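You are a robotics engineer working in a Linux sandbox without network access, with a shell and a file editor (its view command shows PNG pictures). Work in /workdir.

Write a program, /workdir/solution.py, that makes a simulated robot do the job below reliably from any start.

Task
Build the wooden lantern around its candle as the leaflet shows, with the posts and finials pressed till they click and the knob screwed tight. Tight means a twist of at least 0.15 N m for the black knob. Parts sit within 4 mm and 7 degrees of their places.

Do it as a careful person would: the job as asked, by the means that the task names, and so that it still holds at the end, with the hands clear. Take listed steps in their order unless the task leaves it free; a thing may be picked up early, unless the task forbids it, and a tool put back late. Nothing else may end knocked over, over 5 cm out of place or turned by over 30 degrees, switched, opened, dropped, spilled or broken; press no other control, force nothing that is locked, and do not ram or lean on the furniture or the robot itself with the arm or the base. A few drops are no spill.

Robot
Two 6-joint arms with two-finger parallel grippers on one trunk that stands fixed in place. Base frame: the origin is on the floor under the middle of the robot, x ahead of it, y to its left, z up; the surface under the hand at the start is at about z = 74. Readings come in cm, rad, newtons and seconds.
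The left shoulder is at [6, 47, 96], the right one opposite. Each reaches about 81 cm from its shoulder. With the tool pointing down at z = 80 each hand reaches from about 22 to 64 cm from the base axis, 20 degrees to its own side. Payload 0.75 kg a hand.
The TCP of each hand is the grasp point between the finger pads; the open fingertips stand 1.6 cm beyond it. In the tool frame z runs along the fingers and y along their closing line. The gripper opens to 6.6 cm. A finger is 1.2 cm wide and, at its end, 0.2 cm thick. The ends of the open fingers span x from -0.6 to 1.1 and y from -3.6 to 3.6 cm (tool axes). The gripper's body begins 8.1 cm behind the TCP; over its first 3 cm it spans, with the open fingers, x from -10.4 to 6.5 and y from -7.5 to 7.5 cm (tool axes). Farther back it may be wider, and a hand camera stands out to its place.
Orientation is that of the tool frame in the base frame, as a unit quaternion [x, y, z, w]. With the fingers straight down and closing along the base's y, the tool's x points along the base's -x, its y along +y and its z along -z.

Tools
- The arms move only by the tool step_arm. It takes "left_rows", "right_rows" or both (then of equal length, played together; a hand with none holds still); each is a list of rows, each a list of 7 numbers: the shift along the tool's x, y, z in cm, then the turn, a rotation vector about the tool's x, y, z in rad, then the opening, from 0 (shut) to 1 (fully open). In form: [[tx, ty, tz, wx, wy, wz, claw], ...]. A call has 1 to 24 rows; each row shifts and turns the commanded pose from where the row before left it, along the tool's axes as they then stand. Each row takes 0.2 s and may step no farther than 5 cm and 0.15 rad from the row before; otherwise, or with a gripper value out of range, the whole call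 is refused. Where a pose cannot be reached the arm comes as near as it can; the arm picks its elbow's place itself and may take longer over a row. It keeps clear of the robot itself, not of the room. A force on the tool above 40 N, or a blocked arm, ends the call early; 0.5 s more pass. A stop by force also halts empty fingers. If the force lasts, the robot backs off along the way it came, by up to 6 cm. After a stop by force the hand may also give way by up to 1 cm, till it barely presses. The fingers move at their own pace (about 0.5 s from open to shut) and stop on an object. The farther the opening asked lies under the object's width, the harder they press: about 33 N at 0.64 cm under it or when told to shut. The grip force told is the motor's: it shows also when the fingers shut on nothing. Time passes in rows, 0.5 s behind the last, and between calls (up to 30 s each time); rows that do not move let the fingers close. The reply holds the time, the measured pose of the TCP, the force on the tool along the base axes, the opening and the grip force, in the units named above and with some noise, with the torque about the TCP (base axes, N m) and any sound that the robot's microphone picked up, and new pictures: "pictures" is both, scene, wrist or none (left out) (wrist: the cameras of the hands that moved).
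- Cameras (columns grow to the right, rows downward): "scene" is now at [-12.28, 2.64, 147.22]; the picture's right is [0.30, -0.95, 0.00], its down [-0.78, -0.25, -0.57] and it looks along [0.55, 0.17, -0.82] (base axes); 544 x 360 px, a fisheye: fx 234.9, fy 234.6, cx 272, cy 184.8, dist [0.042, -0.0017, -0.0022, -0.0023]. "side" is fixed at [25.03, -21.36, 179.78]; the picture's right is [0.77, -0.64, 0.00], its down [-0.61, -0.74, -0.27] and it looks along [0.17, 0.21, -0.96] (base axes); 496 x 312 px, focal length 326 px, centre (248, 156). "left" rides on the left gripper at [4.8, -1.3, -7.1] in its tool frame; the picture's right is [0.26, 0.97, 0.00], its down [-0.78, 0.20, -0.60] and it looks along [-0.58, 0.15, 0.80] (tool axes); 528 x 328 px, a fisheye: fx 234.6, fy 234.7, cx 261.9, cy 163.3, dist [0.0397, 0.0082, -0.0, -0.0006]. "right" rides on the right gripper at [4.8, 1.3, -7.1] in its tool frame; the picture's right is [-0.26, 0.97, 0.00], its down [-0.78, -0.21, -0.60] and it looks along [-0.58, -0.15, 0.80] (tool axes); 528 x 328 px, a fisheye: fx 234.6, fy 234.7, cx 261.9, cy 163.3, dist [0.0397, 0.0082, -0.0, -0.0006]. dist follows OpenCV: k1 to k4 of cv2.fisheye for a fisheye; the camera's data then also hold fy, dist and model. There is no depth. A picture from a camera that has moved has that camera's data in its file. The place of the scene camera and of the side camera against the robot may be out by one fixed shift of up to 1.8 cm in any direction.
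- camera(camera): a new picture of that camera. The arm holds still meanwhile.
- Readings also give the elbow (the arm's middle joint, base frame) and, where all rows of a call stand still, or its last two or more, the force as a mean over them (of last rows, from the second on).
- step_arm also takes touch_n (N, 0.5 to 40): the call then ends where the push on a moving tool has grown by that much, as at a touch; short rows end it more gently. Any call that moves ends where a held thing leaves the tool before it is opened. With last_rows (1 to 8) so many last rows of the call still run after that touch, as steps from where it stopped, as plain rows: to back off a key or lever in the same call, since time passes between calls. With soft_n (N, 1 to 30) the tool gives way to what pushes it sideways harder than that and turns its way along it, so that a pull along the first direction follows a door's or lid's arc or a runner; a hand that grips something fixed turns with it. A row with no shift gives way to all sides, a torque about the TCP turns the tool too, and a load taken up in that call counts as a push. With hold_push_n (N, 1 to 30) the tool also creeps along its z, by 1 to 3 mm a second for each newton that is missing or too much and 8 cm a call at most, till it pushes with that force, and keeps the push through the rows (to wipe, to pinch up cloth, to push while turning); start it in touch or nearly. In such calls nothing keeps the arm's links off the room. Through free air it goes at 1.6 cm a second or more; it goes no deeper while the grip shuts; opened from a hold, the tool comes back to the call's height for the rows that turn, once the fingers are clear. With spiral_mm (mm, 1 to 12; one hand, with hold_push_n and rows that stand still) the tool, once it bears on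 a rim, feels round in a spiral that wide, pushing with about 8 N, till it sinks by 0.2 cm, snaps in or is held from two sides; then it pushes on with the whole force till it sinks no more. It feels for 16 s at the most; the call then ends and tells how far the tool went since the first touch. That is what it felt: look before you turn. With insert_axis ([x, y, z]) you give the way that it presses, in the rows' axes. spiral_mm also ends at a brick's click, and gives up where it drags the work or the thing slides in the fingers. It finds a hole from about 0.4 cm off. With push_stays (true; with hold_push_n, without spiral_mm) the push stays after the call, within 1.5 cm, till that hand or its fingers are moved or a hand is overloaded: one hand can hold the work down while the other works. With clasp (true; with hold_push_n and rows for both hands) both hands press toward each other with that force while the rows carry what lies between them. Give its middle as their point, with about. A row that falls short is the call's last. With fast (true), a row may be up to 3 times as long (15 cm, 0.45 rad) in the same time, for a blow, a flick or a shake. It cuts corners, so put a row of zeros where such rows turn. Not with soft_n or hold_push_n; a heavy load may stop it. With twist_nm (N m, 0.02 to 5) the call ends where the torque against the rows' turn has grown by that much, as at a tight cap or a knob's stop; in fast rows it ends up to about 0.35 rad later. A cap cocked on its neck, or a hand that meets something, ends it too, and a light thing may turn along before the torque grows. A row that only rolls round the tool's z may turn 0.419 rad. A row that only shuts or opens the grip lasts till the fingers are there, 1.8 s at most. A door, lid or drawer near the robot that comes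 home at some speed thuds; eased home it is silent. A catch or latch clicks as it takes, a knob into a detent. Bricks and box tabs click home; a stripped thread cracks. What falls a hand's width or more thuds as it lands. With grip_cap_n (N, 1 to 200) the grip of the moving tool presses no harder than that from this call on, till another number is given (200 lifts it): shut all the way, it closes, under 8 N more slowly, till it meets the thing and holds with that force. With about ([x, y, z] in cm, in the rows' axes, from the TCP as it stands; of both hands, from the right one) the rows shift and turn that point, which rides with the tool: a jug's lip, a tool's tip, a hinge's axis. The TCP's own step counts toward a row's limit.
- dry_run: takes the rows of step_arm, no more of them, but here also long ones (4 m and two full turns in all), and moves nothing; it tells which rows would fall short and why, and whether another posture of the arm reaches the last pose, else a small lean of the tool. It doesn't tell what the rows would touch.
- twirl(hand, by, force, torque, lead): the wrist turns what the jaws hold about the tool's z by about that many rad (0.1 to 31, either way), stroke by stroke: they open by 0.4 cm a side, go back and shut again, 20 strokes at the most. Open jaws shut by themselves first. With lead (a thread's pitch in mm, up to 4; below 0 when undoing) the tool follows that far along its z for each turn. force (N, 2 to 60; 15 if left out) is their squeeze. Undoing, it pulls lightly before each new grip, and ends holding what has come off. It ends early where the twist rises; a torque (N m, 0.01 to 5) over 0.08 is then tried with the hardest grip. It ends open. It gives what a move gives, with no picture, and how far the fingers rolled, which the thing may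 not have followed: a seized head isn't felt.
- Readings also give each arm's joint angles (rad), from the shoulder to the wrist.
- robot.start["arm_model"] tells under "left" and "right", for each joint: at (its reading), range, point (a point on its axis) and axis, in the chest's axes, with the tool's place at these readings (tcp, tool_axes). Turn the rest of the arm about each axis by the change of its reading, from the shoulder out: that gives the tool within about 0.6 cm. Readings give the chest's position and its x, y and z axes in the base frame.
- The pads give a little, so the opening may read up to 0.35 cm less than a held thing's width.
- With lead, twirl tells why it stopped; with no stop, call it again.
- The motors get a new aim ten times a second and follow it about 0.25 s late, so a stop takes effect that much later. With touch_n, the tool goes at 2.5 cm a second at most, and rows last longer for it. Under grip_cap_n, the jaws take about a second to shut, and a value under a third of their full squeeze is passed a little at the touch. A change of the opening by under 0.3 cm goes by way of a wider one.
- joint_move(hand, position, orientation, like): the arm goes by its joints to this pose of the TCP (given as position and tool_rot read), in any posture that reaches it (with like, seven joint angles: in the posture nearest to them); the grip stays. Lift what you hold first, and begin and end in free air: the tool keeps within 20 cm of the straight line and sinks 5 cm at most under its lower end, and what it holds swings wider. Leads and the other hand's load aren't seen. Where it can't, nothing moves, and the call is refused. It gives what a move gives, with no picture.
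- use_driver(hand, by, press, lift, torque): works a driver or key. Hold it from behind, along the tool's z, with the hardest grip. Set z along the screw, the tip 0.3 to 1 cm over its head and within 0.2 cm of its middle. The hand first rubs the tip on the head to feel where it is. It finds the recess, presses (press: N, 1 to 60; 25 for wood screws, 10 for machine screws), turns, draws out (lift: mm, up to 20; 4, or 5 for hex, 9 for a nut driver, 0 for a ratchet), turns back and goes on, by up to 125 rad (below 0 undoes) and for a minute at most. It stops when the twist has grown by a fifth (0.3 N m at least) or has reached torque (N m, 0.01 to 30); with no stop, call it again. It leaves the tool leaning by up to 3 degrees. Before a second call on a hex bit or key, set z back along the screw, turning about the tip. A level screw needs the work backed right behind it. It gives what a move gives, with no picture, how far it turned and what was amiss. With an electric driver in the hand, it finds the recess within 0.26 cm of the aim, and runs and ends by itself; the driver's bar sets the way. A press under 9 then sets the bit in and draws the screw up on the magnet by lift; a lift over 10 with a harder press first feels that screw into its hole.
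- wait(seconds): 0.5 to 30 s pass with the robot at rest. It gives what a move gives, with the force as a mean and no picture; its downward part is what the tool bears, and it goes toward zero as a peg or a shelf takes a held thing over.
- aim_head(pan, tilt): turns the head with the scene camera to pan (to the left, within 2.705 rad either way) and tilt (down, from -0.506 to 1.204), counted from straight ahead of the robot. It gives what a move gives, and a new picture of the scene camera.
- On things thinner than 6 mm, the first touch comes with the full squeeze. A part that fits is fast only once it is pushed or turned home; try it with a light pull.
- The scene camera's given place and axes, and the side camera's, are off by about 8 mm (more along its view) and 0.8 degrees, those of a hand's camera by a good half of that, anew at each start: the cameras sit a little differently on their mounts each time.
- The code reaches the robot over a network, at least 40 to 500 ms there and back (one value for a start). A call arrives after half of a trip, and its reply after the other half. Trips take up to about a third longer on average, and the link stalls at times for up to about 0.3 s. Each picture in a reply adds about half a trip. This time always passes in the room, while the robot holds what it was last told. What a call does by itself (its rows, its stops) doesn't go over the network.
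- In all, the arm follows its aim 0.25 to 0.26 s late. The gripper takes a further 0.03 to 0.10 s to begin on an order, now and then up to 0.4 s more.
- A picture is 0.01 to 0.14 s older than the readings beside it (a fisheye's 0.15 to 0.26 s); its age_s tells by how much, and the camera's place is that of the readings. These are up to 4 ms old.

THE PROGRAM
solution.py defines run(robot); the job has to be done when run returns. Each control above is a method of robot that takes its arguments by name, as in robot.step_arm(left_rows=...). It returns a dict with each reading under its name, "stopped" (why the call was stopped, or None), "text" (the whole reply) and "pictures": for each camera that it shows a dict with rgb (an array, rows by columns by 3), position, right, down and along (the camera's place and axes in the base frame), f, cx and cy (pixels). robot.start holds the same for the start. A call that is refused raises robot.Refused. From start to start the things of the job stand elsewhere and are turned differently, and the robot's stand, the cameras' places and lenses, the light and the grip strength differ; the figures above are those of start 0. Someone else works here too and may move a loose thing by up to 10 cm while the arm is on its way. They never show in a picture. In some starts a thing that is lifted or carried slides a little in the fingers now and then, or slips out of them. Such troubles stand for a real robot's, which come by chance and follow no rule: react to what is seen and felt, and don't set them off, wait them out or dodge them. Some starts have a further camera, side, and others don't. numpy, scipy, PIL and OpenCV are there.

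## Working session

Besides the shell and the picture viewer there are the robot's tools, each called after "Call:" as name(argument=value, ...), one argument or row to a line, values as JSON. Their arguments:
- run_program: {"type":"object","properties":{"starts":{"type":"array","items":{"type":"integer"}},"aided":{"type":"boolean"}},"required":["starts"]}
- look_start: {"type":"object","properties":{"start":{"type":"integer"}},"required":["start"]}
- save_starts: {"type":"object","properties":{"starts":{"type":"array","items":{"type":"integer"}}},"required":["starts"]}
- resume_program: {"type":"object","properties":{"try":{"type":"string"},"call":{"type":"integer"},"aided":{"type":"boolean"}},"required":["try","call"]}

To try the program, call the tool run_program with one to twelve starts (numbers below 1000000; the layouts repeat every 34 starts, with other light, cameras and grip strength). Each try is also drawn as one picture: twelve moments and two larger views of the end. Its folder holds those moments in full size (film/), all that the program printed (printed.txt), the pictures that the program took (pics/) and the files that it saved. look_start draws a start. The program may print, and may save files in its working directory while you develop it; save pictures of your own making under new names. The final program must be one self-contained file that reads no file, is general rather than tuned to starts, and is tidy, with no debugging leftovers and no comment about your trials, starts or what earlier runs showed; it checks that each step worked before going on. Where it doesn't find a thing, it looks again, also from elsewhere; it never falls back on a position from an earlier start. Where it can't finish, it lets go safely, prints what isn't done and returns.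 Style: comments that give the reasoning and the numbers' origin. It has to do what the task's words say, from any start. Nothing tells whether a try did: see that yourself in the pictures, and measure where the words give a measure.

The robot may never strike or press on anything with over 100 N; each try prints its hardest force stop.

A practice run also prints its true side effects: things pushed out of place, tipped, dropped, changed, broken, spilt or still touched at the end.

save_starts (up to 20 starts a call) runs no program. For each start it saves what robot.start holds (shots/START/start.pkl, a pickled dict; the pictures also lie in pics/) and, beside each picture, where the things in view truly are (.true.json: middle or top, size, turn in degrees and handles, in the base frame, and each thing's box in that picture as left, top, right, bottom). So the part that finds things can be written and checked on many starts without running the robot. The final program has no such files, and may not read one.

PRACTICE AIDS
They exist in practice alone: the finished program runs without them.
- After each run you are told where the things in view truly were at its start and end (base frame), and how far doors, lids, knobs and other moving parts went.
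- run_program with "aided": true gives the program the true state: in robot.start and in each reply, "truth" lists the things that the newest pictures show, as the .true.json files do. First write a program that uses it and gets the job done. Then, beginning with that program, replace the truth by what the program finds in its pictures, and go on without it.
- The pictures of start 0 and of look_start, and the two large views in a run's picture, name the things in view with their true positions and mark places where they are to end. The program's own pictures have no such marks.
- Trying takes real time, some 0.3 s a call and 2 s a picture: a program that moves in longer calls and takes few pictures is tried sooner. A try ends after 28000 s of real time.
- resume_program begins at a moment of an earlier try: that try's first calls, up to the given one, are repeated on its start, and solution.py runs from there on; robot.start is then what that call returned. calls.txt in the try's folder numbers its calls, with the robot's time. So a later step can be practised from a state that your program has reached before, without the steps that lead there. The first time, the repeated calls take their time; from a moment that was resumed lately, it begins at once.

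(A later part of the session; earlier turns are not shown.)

```bash
cd /workdir; ls; wc -l src/*
```

```text
build.py
bundle.pkl
cal21.pkl
cal32.pkl
dev.py
dims.py
exl.py
exp
fake.py
harness.py
kin.py
lag.py
layouts
lg.py
lib.py
lib_fake
lib_pl
lib_rp
mp.py
opt.py
pall.sh
pics
pl.py
rp.py
runs
see.py
shots
solution.py
src
start0
sub.py
sv.py
t1.py
t2.py
t20.py
t21.py
t22.py
t3.py
t4.py
t5.py
t6.py
t7.py
t8.py
tools.py
u1.py
u10.py
u11.py
u12.py
u13.py
u14.py
u15.py
u16.py
u17.py
u18.py
u19.py
u2.py
u20.py
u21.py
u22.py
u23.py
u24.py
u3.py
u4.py
u5.py
u6.py
u7.py
u8.py
u9.py
v
vis0.py
x.sh
   189 src/a_geometry.py
   216 src/b_shapes.py
   423 src/c_vision.py
   168 src/d_finding.py
   125 src/e_room.py
   234 src/f_hand.py
   214 src/g_bench.py
   155 src/h_plan.py
   458 src/i_job.py
  2182 total
```

```bash
cd /workdir; cat src/h_plan.py
```

```text
# ---------------------------------------------------------------- planning grips

# For each kind: the height at which it is gripped, how far the fingertips reach beyond that, its
# width there, and how many turns about its axis leave it the same (24 stands for round).
# The base is lifted by its centre peg and the roof by its square one.
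GRIPS = {'base': (2.45, 0.35, 0.66, 1), 'dish': (0.9, 0.65, 5.8, 24), 'candle': (5.5, 1.2, 4.4, 24),
         'post': (7.9, 1.2, 2.0, 4), 'panel': (12.1, 0.7, 0.5, 2), 'roof': (3.6, 1.1, 1.15, 4),
         'bead': (0.9, 0.6, 2.3, 24), 'knob': (1.45, 1.0, 2.9, 24), 'finial': (0.8, 0.55, 1.66, 24),
         **{name: (0.7, 0.5, wide, 4) for name, wide in BLOCK_WIDTHS.items()}}


def back_off(kind):
    """How far the fingers come and go along themselves, to be well clear of a part."""
    return max(SHAPES[kind].height - GRIPS[kind][0] + GRIPS[kind][1] + 1, 4.0)


def hold_on(kind, tilt):
    """The fingers' pose in the part's frame. Tilting must not bring their lower corner any lower."""
    height, beyond = GRIPS[kind][:2]
    R = tool_axes(0, tilt)
    lower = beyond * np.cos(tilt) + 0.48 * abs(np.sin(tilt))   # a fingertip is 0.96 wide
    return pose((height + max(lower - beyond, 0)) * UP - R @ (TIP - beyond * UP), R)


def opening(kind):
    """The gap with which the fingers go round a part and let go of it."""
    return min(GRIPS[kind][2] + 1.4, Hand.OPEN)


def footprint(kind):
    """The radius that a part needs on the table, however it is turned."""
    half = SHAPES[kind].half
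    return half[0] if GRIPS[kind][3] > 4 else norm(half[:2])


def turns(count):
    return [pose(R=about_z(2 * np.pi * k / count)) for k in range(count)]


class Plan:
    """One hand takes a part with the fingers at hold, in the part's frame, and puts it at the goal."""

    def __init__(self, cost, hand, part, hold, goal, lean):
        self.cost, self.hand, self.part, self.hold, self.goal, self.lean = cost, hand, part, hold, goal, lean

    def grasp(self):
        return self.part.pose() @ self.lean @ self.hold


class Planner:
    """Chooses hands, grips and places for the things of a bench."""

    def __init__(self, bench):
        self.bench = bench

    def easiest(self, hand, poses, rise, away, room, balls, limit):
        """The cost and number of the best of these poses of the fingers, from which they also rise and back off."""
        raised, back = poses.copy(), poses @ pose(-away * UP)
        raised[:, 2, 3] += rise
        costs = strain(hand.posture(poses)) + (strain(hand.posture(raised)) + strain(hand.posture(back))) / 2
        best = limit, None
        for k in np.argsort(costs):
            if costs[k] >= best[0]:
                break
            gap = min(room.gap(T, balls, upward=4) for T in np.linspace(poses[k], back[k], int(away / 3) + 1))
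            cost = costs[k] + 3 * ramp(-gap, -1.5, -0.15) ** 2
            if gap > 0.15 and cost < best[0]:
                best = cost, k
        return best

    def plan(self, part, goals, entry, start=None, later=None):
        """The easiest way to bring a part to one of the goals, or None. It enters them from entry higher up."""
        kind, start = part.kind, part.pose() if start is None else start
        room, balls = Room(self.bench.placed([part])), bulk(opening(kind))
        at_start, at_goal = (room, room) if later is None else (Room(later), Room([(SHAPES['base'], pose())]))
        itself = Room([(part.shape, pose(100 * UP))])
        # A panel can lean in its rack's slot, which brings the farthest one within reach.
        leans = [0, -0.1, 0.1, -0.17, 0.17] if kind == 'panel' and part.parent else [0]
        starts = [(pose(R=turn([lean, 0, 0])), spin, 15 * abs(lean)) for lean in leans for spin in turns(GRIPS[kind][3])]
        best = Plan(np.inf, *[None] * 5)
        twirled = kind == 'knob' and entry > 0   # that turns it about the tool's own axis
        tilts = [0.0] if twirled else sorted(np.arange(-1.05, 1.1, 0.15), key=abs)
        for tilt, round_peg in itertools.product(tilts, turns(24 if kind == 'base' else 1)):
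            # Tilted back, the camera is right over the part and sees nothing of a tall one's lower end.
            hold, cost = round_peg @ hold_on(kind, tilt), 1.5 * tilt ** 2 + max(-tilt, 0) * GRIPS[kind][0] / 8
            hold = hold @ pose(twirled * TIP * [1, 0, 0])
            for hand in self.bench.hands.values() if itself.gap(shifted(hold, 100 * UP), balls, upward=4) > 0.2 else ():
                put, goal = self.easiest(hand, np.array(goals) @ hold, entry + 1.5, back_off(kind), at_goal, balls, best.cost - cost)
                for penalty in sorted({penalty for *_, penalty in starts}) if goal is not None else ():
                    options = [option for option in starts if option[2] == penalty]
                    poses = np.array([start @ lean @ spin @ hold for lean, spin, _ in options])
                    take, k = self.easiest(hand, poses, 2.5, back_off(kind), at_start, balls, best.cost - cost - put - penalty)
                    if k is not None:
                        lean, spin, _ = options[k]
                        best = Plan(cost + put + penalty + take, hand, part, spin @ hold, goals[goal] @ inverse(spin), lean)
        return best if best.hand else None

    @staticmethod
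    def slide(start, site):
        """The base's poses as it slides to the site; it turns only once it is clear of where it stood."""
        step = step_to(site, start)
        return [nudged(start, step * np.repeat([share, ramp(share, 0.3, 1)], 3)) for share in np.linspace(0, 1, 14)]

    def site(self, base):
        """Where to build: the base starts too far out for an upright tool, which the knob needs."""
        finder, left = self.bench.finder, SHOULDER['left']
        small = [thing for thing in self.bench.world.of(*LOOSE) if thing.kind != 'roof']
        room = Room(self.bench.placed([base] + small))
        edge = np.pad(skin(base.shape, 2.0), ((0, 0), (0, 1)))
        edge = edge[abs(edge[:, 2] - 0.25) < 0.01] + [0, 0, 0.2, 0]
        options, start = [], base.pose()
        least = min(0.8, room.gap(start, edge, upward=100) - 0.1)
        for place in np.mgrid[24:56:1.0, -20:20:1.0, TABLE:TABLE + 1].reshape(3, -1).T:
            far = {side: norm((place - SHOULDER[side])[:2]) for side in HANDS}
            # An upright tool reaches 49 cm easily, and the knob's height up to 53. The left hand
            # has the rack on its side and so the finest work; the right may tilt.
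            cost = 2 * max(far['left'] - 49, 0) ** 2 + max(far['right'] - 55, 0) ** 2 + 60 * max(min(far.values()) - 52, 0) ** 2
            way = np.linspace(start[:2, 3], place[:2], 5)
            cost += 12 * sum(norm(way - thing.pose()[:2, 3]).min() < 11 for thing in small)
            # With a corner towards the left arm, its wrist turns equally little for all four panels.
            options += [(cost + 60 * off ** 2, upright(place, np.arctan2(*(place - left)[1::-1]) + np.pi / 4 + off))
                        for off in np.arange(-0.75, 0.8, 0.15)]
        best = np.inf, None
        for cost, T in sorted(options, key=lambda option: option[0]):
            if cost >= best[0]:
                break
            if finder.on_table(carry(T, [(x, y, 0) for x, y in CORNERS]), 2.5).all():   # no press may tip it over the edge
                T, gap = min((T @ spin for spin in turns(4)), key=lambda T: apart(T, start)), room.gap(T, edge, upward=100)
                cost += 10 * max(3 - gap, 0) ** 2
                if gap > 1.0 and cost < best[0] and all(room.gap(on, edge, upward=100) > least for on in self.slide(start, T)):
                    best = cost, T
        if best[1] is None:
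            raise Trouble('there is no room to build')
        return best[1]

    def spots(self, part, extra):
        """Free places for a part on the table or in a tray, the roomiest and nearest first."""
        finder, room = self.bench.finder, Room(self.bench.placed([part]) + list(extra))
        reach = footprint(part.kind)
        disc = np.array([(r * np.cos(a), r * np.sin(a), 0.6, 0)
                         for r in np.arange(reach, 0, -1.5) for a in np.linspace(0, 2 * np.pi, int(4 * r) + 7)])
        options = []
        for place in np.mgrid[22:60:1.5, -50:46:2.0, TABLE:TABLE + 1].reshape(3, -1).T:
            place[2] = finder.floor_at(place)
            gap = room.gap(pose(place), disc, upward=100) if finder.on_table(place, reach + 2) else 0
            if gap > 1.0:
                near = min(norm((place - shoulder)[:2]) for shoulder in SHOULDER.values())
                options.append((norm(place - part.pose()[:3, 3]) / 15 + max(4.5 - gap, 0) + max(near - 48, 0) / 4, place))
        places = []
        for _, place in sorted(options, key=lambda option: option[0]):
            if all(norm(place - other) > 5 for other in places):
                places.append(place)
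        return places
```

```bash
cd /workdir; cat src/i_job.py
```

```text
# ---------------------------------------------------------------- building

ROOF_HEIGHT = BASE_TOP - TENON + POST_TOP


class Spot:
    """Stands in for a thing that is yet to be put there."""

    def __init__(self, T):
        self.T = T

    def pose(self):
        return self.T


class Seat:
    """Where a part belongs: a pose on an owner (None: on the table), and the heights at which it can catch on the way in."""

    def __init__(self, kind, owner, T, gates, clicks=False):
        self.kind, self.owner, self.T, self.gates, self.clicks = kind, owner, T, gates, clicks
        self.screwed = kind == 'knob' and owner is not None

    def pose(self):
        return self.T if self.owner is None else self.owner.pose() @ self.T

    def goals(self):
        return [self.pose() @ spin for spin in turns(GRIPS[self.kind][3])]

    def over(self, part, height):
        """The pose at this height over the seat that is nearest to the part's."""
        yaw = yaw_of(inverse(self.pose()) @ part.pose())
        count = GRIPS[self.kind][3]
        return self.pose() @ upright(height * UP, yaw - (count <= 4) * wrap(yaw, 2 * np.pi / count))

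    def height(self, part):
        return carry(inverse(self.pose()), part.pose()[:3, 3])[2]

    def miss(self, part):
        """How the part's lower end is off sideways and in its turn."""
        return step_to(part.pose(), self.over(part, 0)) * [1, 1, 0, 0, 0, 1]

    def aside(self, part, aim=0):
        """How far the part's lower end is off its aim; a wide one's ends also count its turn."""
        return norm((self.miss(part) - aim) * [1, 1, 0, 0, 0, {'panel': 4.3, 'roof': 7.0}.get(self.kind, 0.8)])

    def has(self, part):
        """Whether the part is in the seat, or on its way in."""
        return self.owner is not None and self.aside(part) < 0.3 and -0.5 < self.height(part) < self.gates[0] - 0.2


def seats_for(kind, base, roof):
    """The leaflet's places for one kind of part."""
    if kind == 'post':
        return [Seat(kind, base, pose((x, y, BASE_TOP - TENON)), [TENON], clicks=True) for x, y in CORNERS]
    if kind == 'panel':
        return [Seat(kind, base, pose(R=about_z(yaw)) @ pose((0, 5.0, BASE_TOP)), [POST_TOP - TENON]) for yaw in QUARTERS]
    if kind == 'finial':
        return [Seat(kind, roof, pose((x, y, ROOF_TOP)), [0.7], clicks=True) for x, y in ROOF_PINS]
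    owner, height, tops = {
        'dish': (base, BASE_TOP, [BASE_TOP + 0.7]), 'candle': (base, BASE_TOP + 0.75, [BASE_TOP + 1.5]),
        'roof': (base, ROOF_HEIGHT, [BASE_TOP - TENON + 15.0]),
        'bead': (roof, ROOF_TOP + 3 * BLOCK_HEIGHT, [SCREW_TOP]), 'knob': (roof, ROOF_TOP + 3 * BLOCK_HEIGHT + 1.8, [SCREW_TOP]),
        **{name: (roof, ROOF_TOP + k * BLOCK_HEIGHT, [SCREW_TOP, 4.8]) for k, name in enumerate(BLOCK_WIDTHS)}}[kind]
    return [Seat(kind, owner, pose(height * UP), [top - height for top in tops])]


class Fitter:
    """Takes single parts and puts them in their seats."""
    TWIST = 0.22   # N m: the task's 0.15, with room for the error of the motors' torque
    PITCH = 1.5    # mm

    def __init__(self, bench):
        self.bench, self.world = bench, bench.world
        self.errand = None   # the plan at work, its seat, and where the part was taken

    def watch(self, plan, seat):
        """Brings the other hand to where it sees the seat and is out of the way."""
        hand, bench, shape = plan.hand, self.bench, plan.part.shape
        watcher, put, top = bench.other(hand), plan.goal @ plan.hold, seat.gates[0]
        poses = [shifted(put, height * UP) for height in (0, top + 1, top + 5)]
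        poses += [T @ pose(-back * UP) for T in (put, plan.grasp()) for back in (0, 9)]
        poses += [put @ spin for spin in turns(8) if seat.screwed]
        solids = [hand.solids(hand.posture(T)) for T in poses]
        keep_off = sum(solids, hand.solids() + [(shape, shifted(plan.goal, height * UP)) for height in (0, top + 3)])
        if seat.owner is not None:
            # The part's lower end and what it enters, seen across the view of the hand's own camera.
            points = np.vstack([carry(plan.goal, box_corners(top * UP, np.array([*shape.half[:2] + 0.7, high]))) for high in (0.3, 2.5)])
            screens = solids[1] + [(part.shape, part.pose()) for part in self.world.things if part.under(bench.base)]
            bench.travel(watcher, bench.viewpoint(watcher, points, 0.55, keep_off, screens, along=put[:3, 1]))
        elif Router(watcher, Room(keep_off), watcher.balls()).gap(watcher.q) < 4:
            bench.park(watcher)

    def sees(self, hand, part):
        sight = self.bench.look(hand).sights[part]
        return sight.share > 0.4 or sight.worth.sum() < 8

    def approach(self, plan):
        """Brings the open fingers round the part, looking on the way: someone may have moved it."""
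        hand, part, bench, away = plan.hand, plan.part, self.bench, back_off(plan.part.kind)
        hand.open(hand.OPEN)
        backs = [back for back in (11, 9, 7, 5.5) if np.isfinite(strain(hand.posture(plan.grasp() @ pose(-back * UP))))]
        bench.travel(hand, hand.joints(plan.grasp() @ pose(-max(backs + [away]) * UP)))
        part.loosen(bench.finder.doubt(part.kind, 0.1 if part.parent else 0.2))
        if not self.sees(hand, part):
            raise Missing(part)
        if not plan.lean[1, 2]:
            hand.open(opening(part.kind))
        hand.move(plan.grasp() @ pose(-(away - 1) * UP), step=1.6, tries=1)
        if not self.sees(hand, part):
            raise Missing(part)
        self.close_in(plan)

    def close_in(self, plan):
        for _ in range(3):
            plan.hand.move(plan.grasp(), step=0.8, tries=1)
            self.bench.look(plan.hand)
            if (abs(step_to(inverse(plan.grasp()) @ plan.hand.pose(), pose())[:3]) < [0.15, 0.15, 0.12]).all():
                return

    def take(self, plan):
        hand, part = plan.hand, plan.part
        self.approach(plan)
        before = inverse(hand.pose()) @ part.pose() @ plan.lean
        hand.open(0)
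        if not hand.grips(part):
            raise Trouble(f'the fingers closed to {hand.gap} cm on the {part.kind}')
        # The pads centre the part between them and turn it flat against them.
        grip = carry(before, GRIPS[part.kind][0] * UP)
        square = turn(cross(before[:3, :3] @ plan.hold[:3, 1], np.array([0.0, 1, 0])))
        part.put(pose(grip * [1, 0, 1], square) @ pose(-grip) @ before, np.zeros(6), hand.fingers)
        part.loosen([0.06, 0.03, 0.06, 0.006, 0.015, 0.01], about=grip)
        hand.held = part

    def lift(self, hand, seat):
        """Raises the held part straight up, till it is clear of the seat if it is in that."""
        inside = seat.owner is not None and seat.aside(hand.held) < 2
        height = max(seat.gates[0] - seat.height(hand.held), 0) if inside else 0
        hand.follow(hand.line(shifted(hand.pose(), max(height + 1.4, 2.5) * UP), 0.5), free=False)
        self.bench.look(hand)

    def check(self, hand, touched=False):
        """Looks at the part and its seat from both hands. A touch may have moved either."""
        if touched:
            hand.held.loosen([0.04, 0.02, 0.06, 0.008, 0.02, 0.008], about=TIP / 2)
            self.bench.base.loosen(spread(0.15, 0.002, 0.0002, 0.015))
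        self.bench.look(hand)
        self.bench.look(self.bench.other(hand))

    def enter(self, hand, seat, gate):
        """Brings the part's lower end through the gate, the height at which it can catch.

        The fits leave about as much room as the arm's scatter, and a part that is dragged over a
        rim only swings in the fingers. So it is aimed in free air and tried with a light touch,
        till it goes in. Where it lands on the rim tells how to aim the next time.
        """
        part, touched, aim, chance = hand.held, False, np.zeros(6), np.random.default_rng(0)
        for tries in range(30):
            hand.hover(nudged(seat.over(part, gate + (0.2 if tries else 0.3)), aim) @ inverse(part.local()), tries)
            if seat.aside(part, aim) > 0.15 and tries % 3 < 2 and not touched:
                continue
            self.check(hand, touched)
            touched = seat.aside(part, aim) < min(0.08 + 0.01 * tries, 0.2)
            if touched:
                depth = min(0.35, gate)
                held_up = hand.sink(seat.height(part) - gate + depth - (hand.pose() - hand.pose(hand.meant))[2, 3], 0.15)
                if held_up > 0.3 * depth:
                    self.check(hand, touched)
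                if seat.height(part) < gate - 0.5 * depth or seat.screwed and seat.aside(part) < 0.12:
                    return
                # A part that catches though it looks right is seen wrongly by a little; the aim then roams.
                roam = chance.normal(0, min(0.008 * tries, 0.07), 6) * [1, 1, 0, 0, 0, 0.1]
                aim = np.clip(0.85 * aim - 0.5 * seat.miss(part) + roam, -0.15, 0.15)
        raise Trouble(f'the {part.kind} does not go in')

    def lower(self, hand, seat, height):
        """Goes down to this height over the seat in short steps; tells whether nothing held the part up."""
        for step in itertools.chain((0.7, 1.0), itertools.repeat(1.5)):
            left = seat.height(hand.held) - height - (hand.pose() - hand.pose(hand.meant))[2, 3]
            if hand.sink(np.clip(left, 0.01, step), 0.3) > 0.65:
                return False
            if left < step:
                return True

    def insert(self, hand, seat):
        part = hand.held
        gates = [gate for gate in seat.gates if gate < seat.height(part) + 0.2]
        for _ in range(6):
            if gates:
                self.enter(hand, seat, gates.pop(0))
            clear = self.lower(hand, seat, gates[0] + 0.3 if gates else -0.2)
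            self.check(hand, touched=True)
            if not gates and seat.height(part) < (0.5 if seat.clicks else 0.2):
                return
            if not clear or not gates:
                gates.insert(0, seat.height(part))
        raise Trouble(f'the {part.kind} sticks')

    def click(self, hand):
        """Presses ever harder till the click is heard. The fingers slide along a part from about 24 N."""
        for force in (8, 14, 20, 26):
            if not self.bench.clicked():
                hand.press(force)
        hand.press(0)

    def screw(self, plan, seat):
        """Twirls the knob down its thread, which rests on the screw's end, till the twist tells that it is tight."""
        hand, knob = plan.hand, plan.part
        for k in range(6):
            reply = hand.call('twirl', hand=hand.side, by=[6.3, 12.6, 20, 31, 31, 31][k], torque=self.TWIST, lead=self.PITCH)
            hand.assume(hand.q + hand.lead(hand.q, np.zeros(6)))
            hand.claw = hand.gap / hand.OPEN
            height = max(seat.height(knob), 0)
            self.let_go(hand, seat, height)
            hand.reckon()
            knob.loosen(spread(0, 0.2, 0, 0))
            self.confirm(hand, knob)
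            if seat.height(knob) < 0.15 and k:
                return
            plan = Plan(0, hand, knob, pose(R=about_z(yaw_of(inverse(knob.pose()) @ hand.pose()) - yaw_of(plan.hold))) @ plan.hold, plan.goal, plan.lean)
            hand.open(opening('knob'))
            self.close_in(plan)
            knob.put(inverse(hand.pose()) @ knob.pose(), np.zeros(6), hand.fingers)
        raise Trouble('the knob does not get tight')

    def let_go(self, hand, seat, height=0.0):
        part, bench = self.errand[0].part, self.bench
        hand.open(opening(part.kind))
        hand.held = None
        if seat.owner is None:
            T = part.pose()
            part.put(upright([*T[:2, 3], seat.pose()[2, 3]], yaw_of(T)), bench.finder.doubt(part.kind, 0.2))
        else:
            part.put(inverse(seat.owner.pose()) @ seat.over(part, height), spread(0.04, 0.1, 0.006, 0.02), seat.owner)
            bench.base.loosen(spread(0.15, 0.002, 0.0002, 0.015))
        hand.move(hand.pose() @ pose(-back_off(part.kind) * UP), step=1.0, tries=1)
        hand.open(hand.OPEN)

    def confirm(self, hand, part):
        """Makes sure that a part is where it was left."""
        hands = [hand, self.bench.other(hand)] if part.parent else [hand]
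        for _ in range(2):
            sights = [self.bench.look(either).sights[part] for either in hands]
            if max(sight.share for sight in sights) > 0.45 or sum(sight.worth.sum() for sight in sights) < 8:
                return
            part.loosen(spread(0.3, 0.4 if part.parent else 0, 0.03, 0.1))
        raise Missing(part)

    def put(self, plan, seat):
        """Brings the held part into the seat and leaves it there."""
        hand, part, bench = plan.hand, plan.part, self.bench
        if not seat.has(part):
            bench.travel(hand, hand.joints(shifted(plan.goal, (seat.gates[0] + 1.5) * UP) @ inverse(part.local())))
            part.loosen([0.1, 0.02, 0.1, 0.004, 0.03, 0.006], about=TIP / 2)
        if seat.owner is None:
            bench.look(hand)
            hand.move(seat.over(part, 0.6) @ inverse(part.local()), step=0.6)
            self.lower(hand, seat, -0.2)
        elif seat.screwed:
            self.check(hand)
            if not seat.has(part):
                self.enter(hand, seat, seat.gates[0])
            return self.screw(plan, seat)
        else:
            self.check(hand)
            self.insert(hand, seat)
        if seat.clicks and not bench.clicked():
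            self.click(hand)
        self.let_go(hand, seat)
        self.confirm(hand, part)

    def begin(self, plan, seat):
        part = plan.part
        self.watch(plan, seat)
        racked = part.parent is not None and part.parent.kind == 'rack'
        origin = Seat(part.kind, part.parent, part.local(), [TENON]) if racked else Seat(part.kind, None, part.pose(), [0.0])
        self.errand = plan, seat, seat if seat.has(part) else origin
        self.take(plan)

    def transfer(self, plan, seat):
        self.begin(plan, seat)
        if not seat.has(plan.part):
            self.lift(plan.hand, seat)
        self.put(plan, seat)
        self.errand = None

    def slide(self, plan, poses):
        """Slides the base along the poses. Its peg is too short to carry it safely, so it is only just lifted."""
        hand, seat = plan.hand, Seat('base', None, plan.goal, [0.0])
        self.begin(plan, seat)
        path = [hand.q]
        for T in poses:
            path += hand.line(shifted(T, 0.3 * UP) @ inverse(plan.part.local()), 1.0, path[-1], slow=False)
        hand.follow(path[1:], free=False)
        self.lower(hand, seat, -0.1)
        self.let_go(hand, seat)
        self.confirm(hand, plan.part)
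        self.errand = None

    def recover(self):
        """After a trouble, leaves the hand open and in free air. What it still holds goes back to where it was."""
        plan, seat, origin = self.errand
        hand, part = plan.hand, plan.part
        slipped = hand.held and not hand.grips(part)
        if hand.held and not slipped:
            if part.kind == 'base' or seat.screwed and seat.has(part):
                self.let_go(hand, seat, max(seat.height(part), 0))
            else:
                self.lift(hand, seat)
                hand.reckon()
                self.put(Plan(0, hand, part, plan.hold, origin.over(part, 0) if origin is seat else origin.pose(), plan.lean), origin)
        else:
            if slipped:
                part.put(part.pose(), np.zeros(6))
            hand.held = None
            hand.open(max(opening(part.kind), hand.gap))
            back = hand.pose() @ pose(-back_off(part.kind) * UP)
            if norm(hand.pose()[:3, 3] - part.middle()) < part.shape.radius + 4 and np.isfinite(strain(hand.posture(back))):
                hand.move(back, tries=1)
            hand.open(hand.OPEN)
        hand.reckon()
        self.errand = None
        if slipped:
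            raise Missing(part)


class Builder:
    """Does the leaflet's steps in their order."""
    TRIES = 4
    ORDER = ['dish', 'candle'] + ['post'] * 4 + ['panel'] * 4 + ['roof', *BLOCK_WIDTHS, 'bead', 'knob'] + ['finial'] * 4

    def __init__(self, robot):
        self.bench = Bench(robot)
        self.world, self.planner, self.fitter = self.bench.world, Planner(self.bench), Fitter(self.bench)
        self.todo = ['survey', 'base'] + self.ORDER
        self.fitted, self.site = [], None
        self.lost = {}   # for each kind, where one was last seen that is no longer there

    def loose(self, kind):
        return [thing for thing in self.world.of(kind) if thing not in self.fitted]

    def seek(self, kind):
        """Makes sure that the parts of a kind that are still needed are known; at least one must be."""
        missing = self.todo.count(kind) - len(self.loose(kind))
        self.bench.search([kind] * missing, self.lost.pop(kind, None), [], 6 if self.loose(kind) else 14)
        if not self.loose(kind):
            raise Trouble(f'the {kind} is not to be found')

    def set_aside(self, part, onward, extra=()):
        """Moves a part to a free spot from which onward finds a plan for it."""
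        options = []
        for k, place in enumerate(self.planner.spots(part, extra)):
            plan = self.planner.plan(part, [pose(place) @ spin for spin in turns(24)], 0)
            later = plan and onward(plan.goal)
            if later:
                options.append((plan.cost + later.cost + 0.1 * k, plan))
            if options and min(cost for cost, _ in options) < 1.5 + 0.5 * k:
                break
        if not options:
            raise Trouble(f'there is no place to set the {part.kind} aside')
        plan = min(options, key=lambda option: option[0])[1]
        self.fitter.transfer(plan, Seat(part.kind, None, plan.goal, [0.0]))

    def make_room(self, part):
        """Sets a part aside if it would lie under the lantern, or be hard to bring to its seat once that stands."""
        early, base = part.kind in ('dish', 'candle'), SHAPES['base']
        gone = self.world.of('base') if early else self.world.of('base', 'post', 'panel', 'roof', 'candle', 'dish')
        standing = self.bench.placed([part, *gone]) + [(base if early else SHAPES['lantern'], self.site)]
        seats = seats_for(part.kind, Spot(self.site), Spot(shifted(self.site, ROOF_HEIGHT * UP)))
        seat = max(seats, key=lambda seat: norm(seat.pose()[:3, 3] - SHOULDER['left']))

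        def onward(start):
            return self.planner.plan(part, seat.goals(), seat.gates[0], start, standing)

        swept = [(base, T) for T in self.planner.slide(self.bench.base.pose(), self.site)]
        gap = min(abs(carry(inverse(T), part.pose()[:3, 3])[:2]).max() for _, T in swept) - base.half[0] - footprint(part.kind)
        near = norm((part.pose() - self.site)[:2, 3]) < 22 or part.kind == 'knob'
        if gap < 1 or near and getattr(onward(part.pose()), 'cost', np.inf) > 4:
            self.set_aside(part, onward, swept)

    def move_base(self):
        self.seek('base')
        base = self.bench.base
        self.site = self.planner.site(base)
        for part in sorted(self.world.of(*LOOSE), key=lambda part: -part.shape.height):
            if part.kind != 'roof':
                self.make_room(part)
        plan = self.planner.plan(base, [self.site], 0)
        if plan is None:
            raise Trouble('no hand can move the base')
        self.fitter.slide(plan, self.planner.slide(base.pose(), self.site))
        if apart(base.pose(), self.site) > 3:
            raise Trouble('the base has not come along')

    def add(self, kind):
        self.seek(kind)
        seats = [seat for seat in seats_for(kind, self.bench.base, next(iter(self.world.of('roof')), None))
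                 if not any(seat.has(part) for part in self.fitted if part.kind == kind)]
        # The rack is emptied from the front and the seats are filled from the back: nothing then blocks reach or view.
        seat = max(seats, key=lambda seat: norm(seat.pose()[:3, 3] - SHOULDER['left']))
        part = min(self.loose(kind), key=lambda part: (not seat.has(part), norm(part.pose()[:3, 3] - SHOULDER['left'])))

        def to_seat(start=None):
            return self.planner.plan(part, seat.goals(), seat.gates[0], start)

        plan = to_seat()
        if part.parent is None and (plan is None or plan.cost > 6):   # it has to change hands or grips
            self.set_aside(part, to_seat)
            plan = to_seat()
        if plan is None:
            raise Trouble(f'no hand can bring the {kind} to its place')
        self.fitter.transfer(plan, seat)
        if seat.height(part) > 0.25 or seat.aside(part) > 0.35:
            raise Trouble(f'the {kind} is not quite in its place')
        if seat.clicks and not self.bench.clicked():
            raise Trouble(f'the {kind} has not clicked')
        self.fitted.append(part)

    def step(self, name):
        if name == 'survey':
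            self.bench.survey()
        elif name == 'base':
            self.move_base()
        else:
            self.add(name)

    def attempt(self, action, *arguments):
        """Tells whether the action went through; if not, prints why."""
        try:
            action(*arguments)
            return True
        except Trouble as trouble:
            print(f'Trouble: {trouble}')
            if isinstance(trouble, Missing) and trouble.thing in self.world.things:
                self.lost[trouble.thing.kind] = np.array([*trouble.thing.middle()[:2], TABLE + 1])
                self.world.things.remove(trouble.thing)
            return False

    def build(self):
        failures = 0
        while self.todo and failures < self.TRIES:
            if self.attempt(self.step, self.todo[0]):
                self.todo.pop(0)
                self.bench.heard.clear()
                failures = 0
            else:
                failures += 1
            for _ in range(3):
                if self.fitter.errand:
                    self.attempt(self.fitter.recover)
        for hand in self.bench.hands.values():
            self.attempt(self.bench.park, hand)
        print('Not done: ' + ', '.join(self.todo) if self.todo else 'The lantern is built.')


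def run(robot):
    Builder(robot).build()
```

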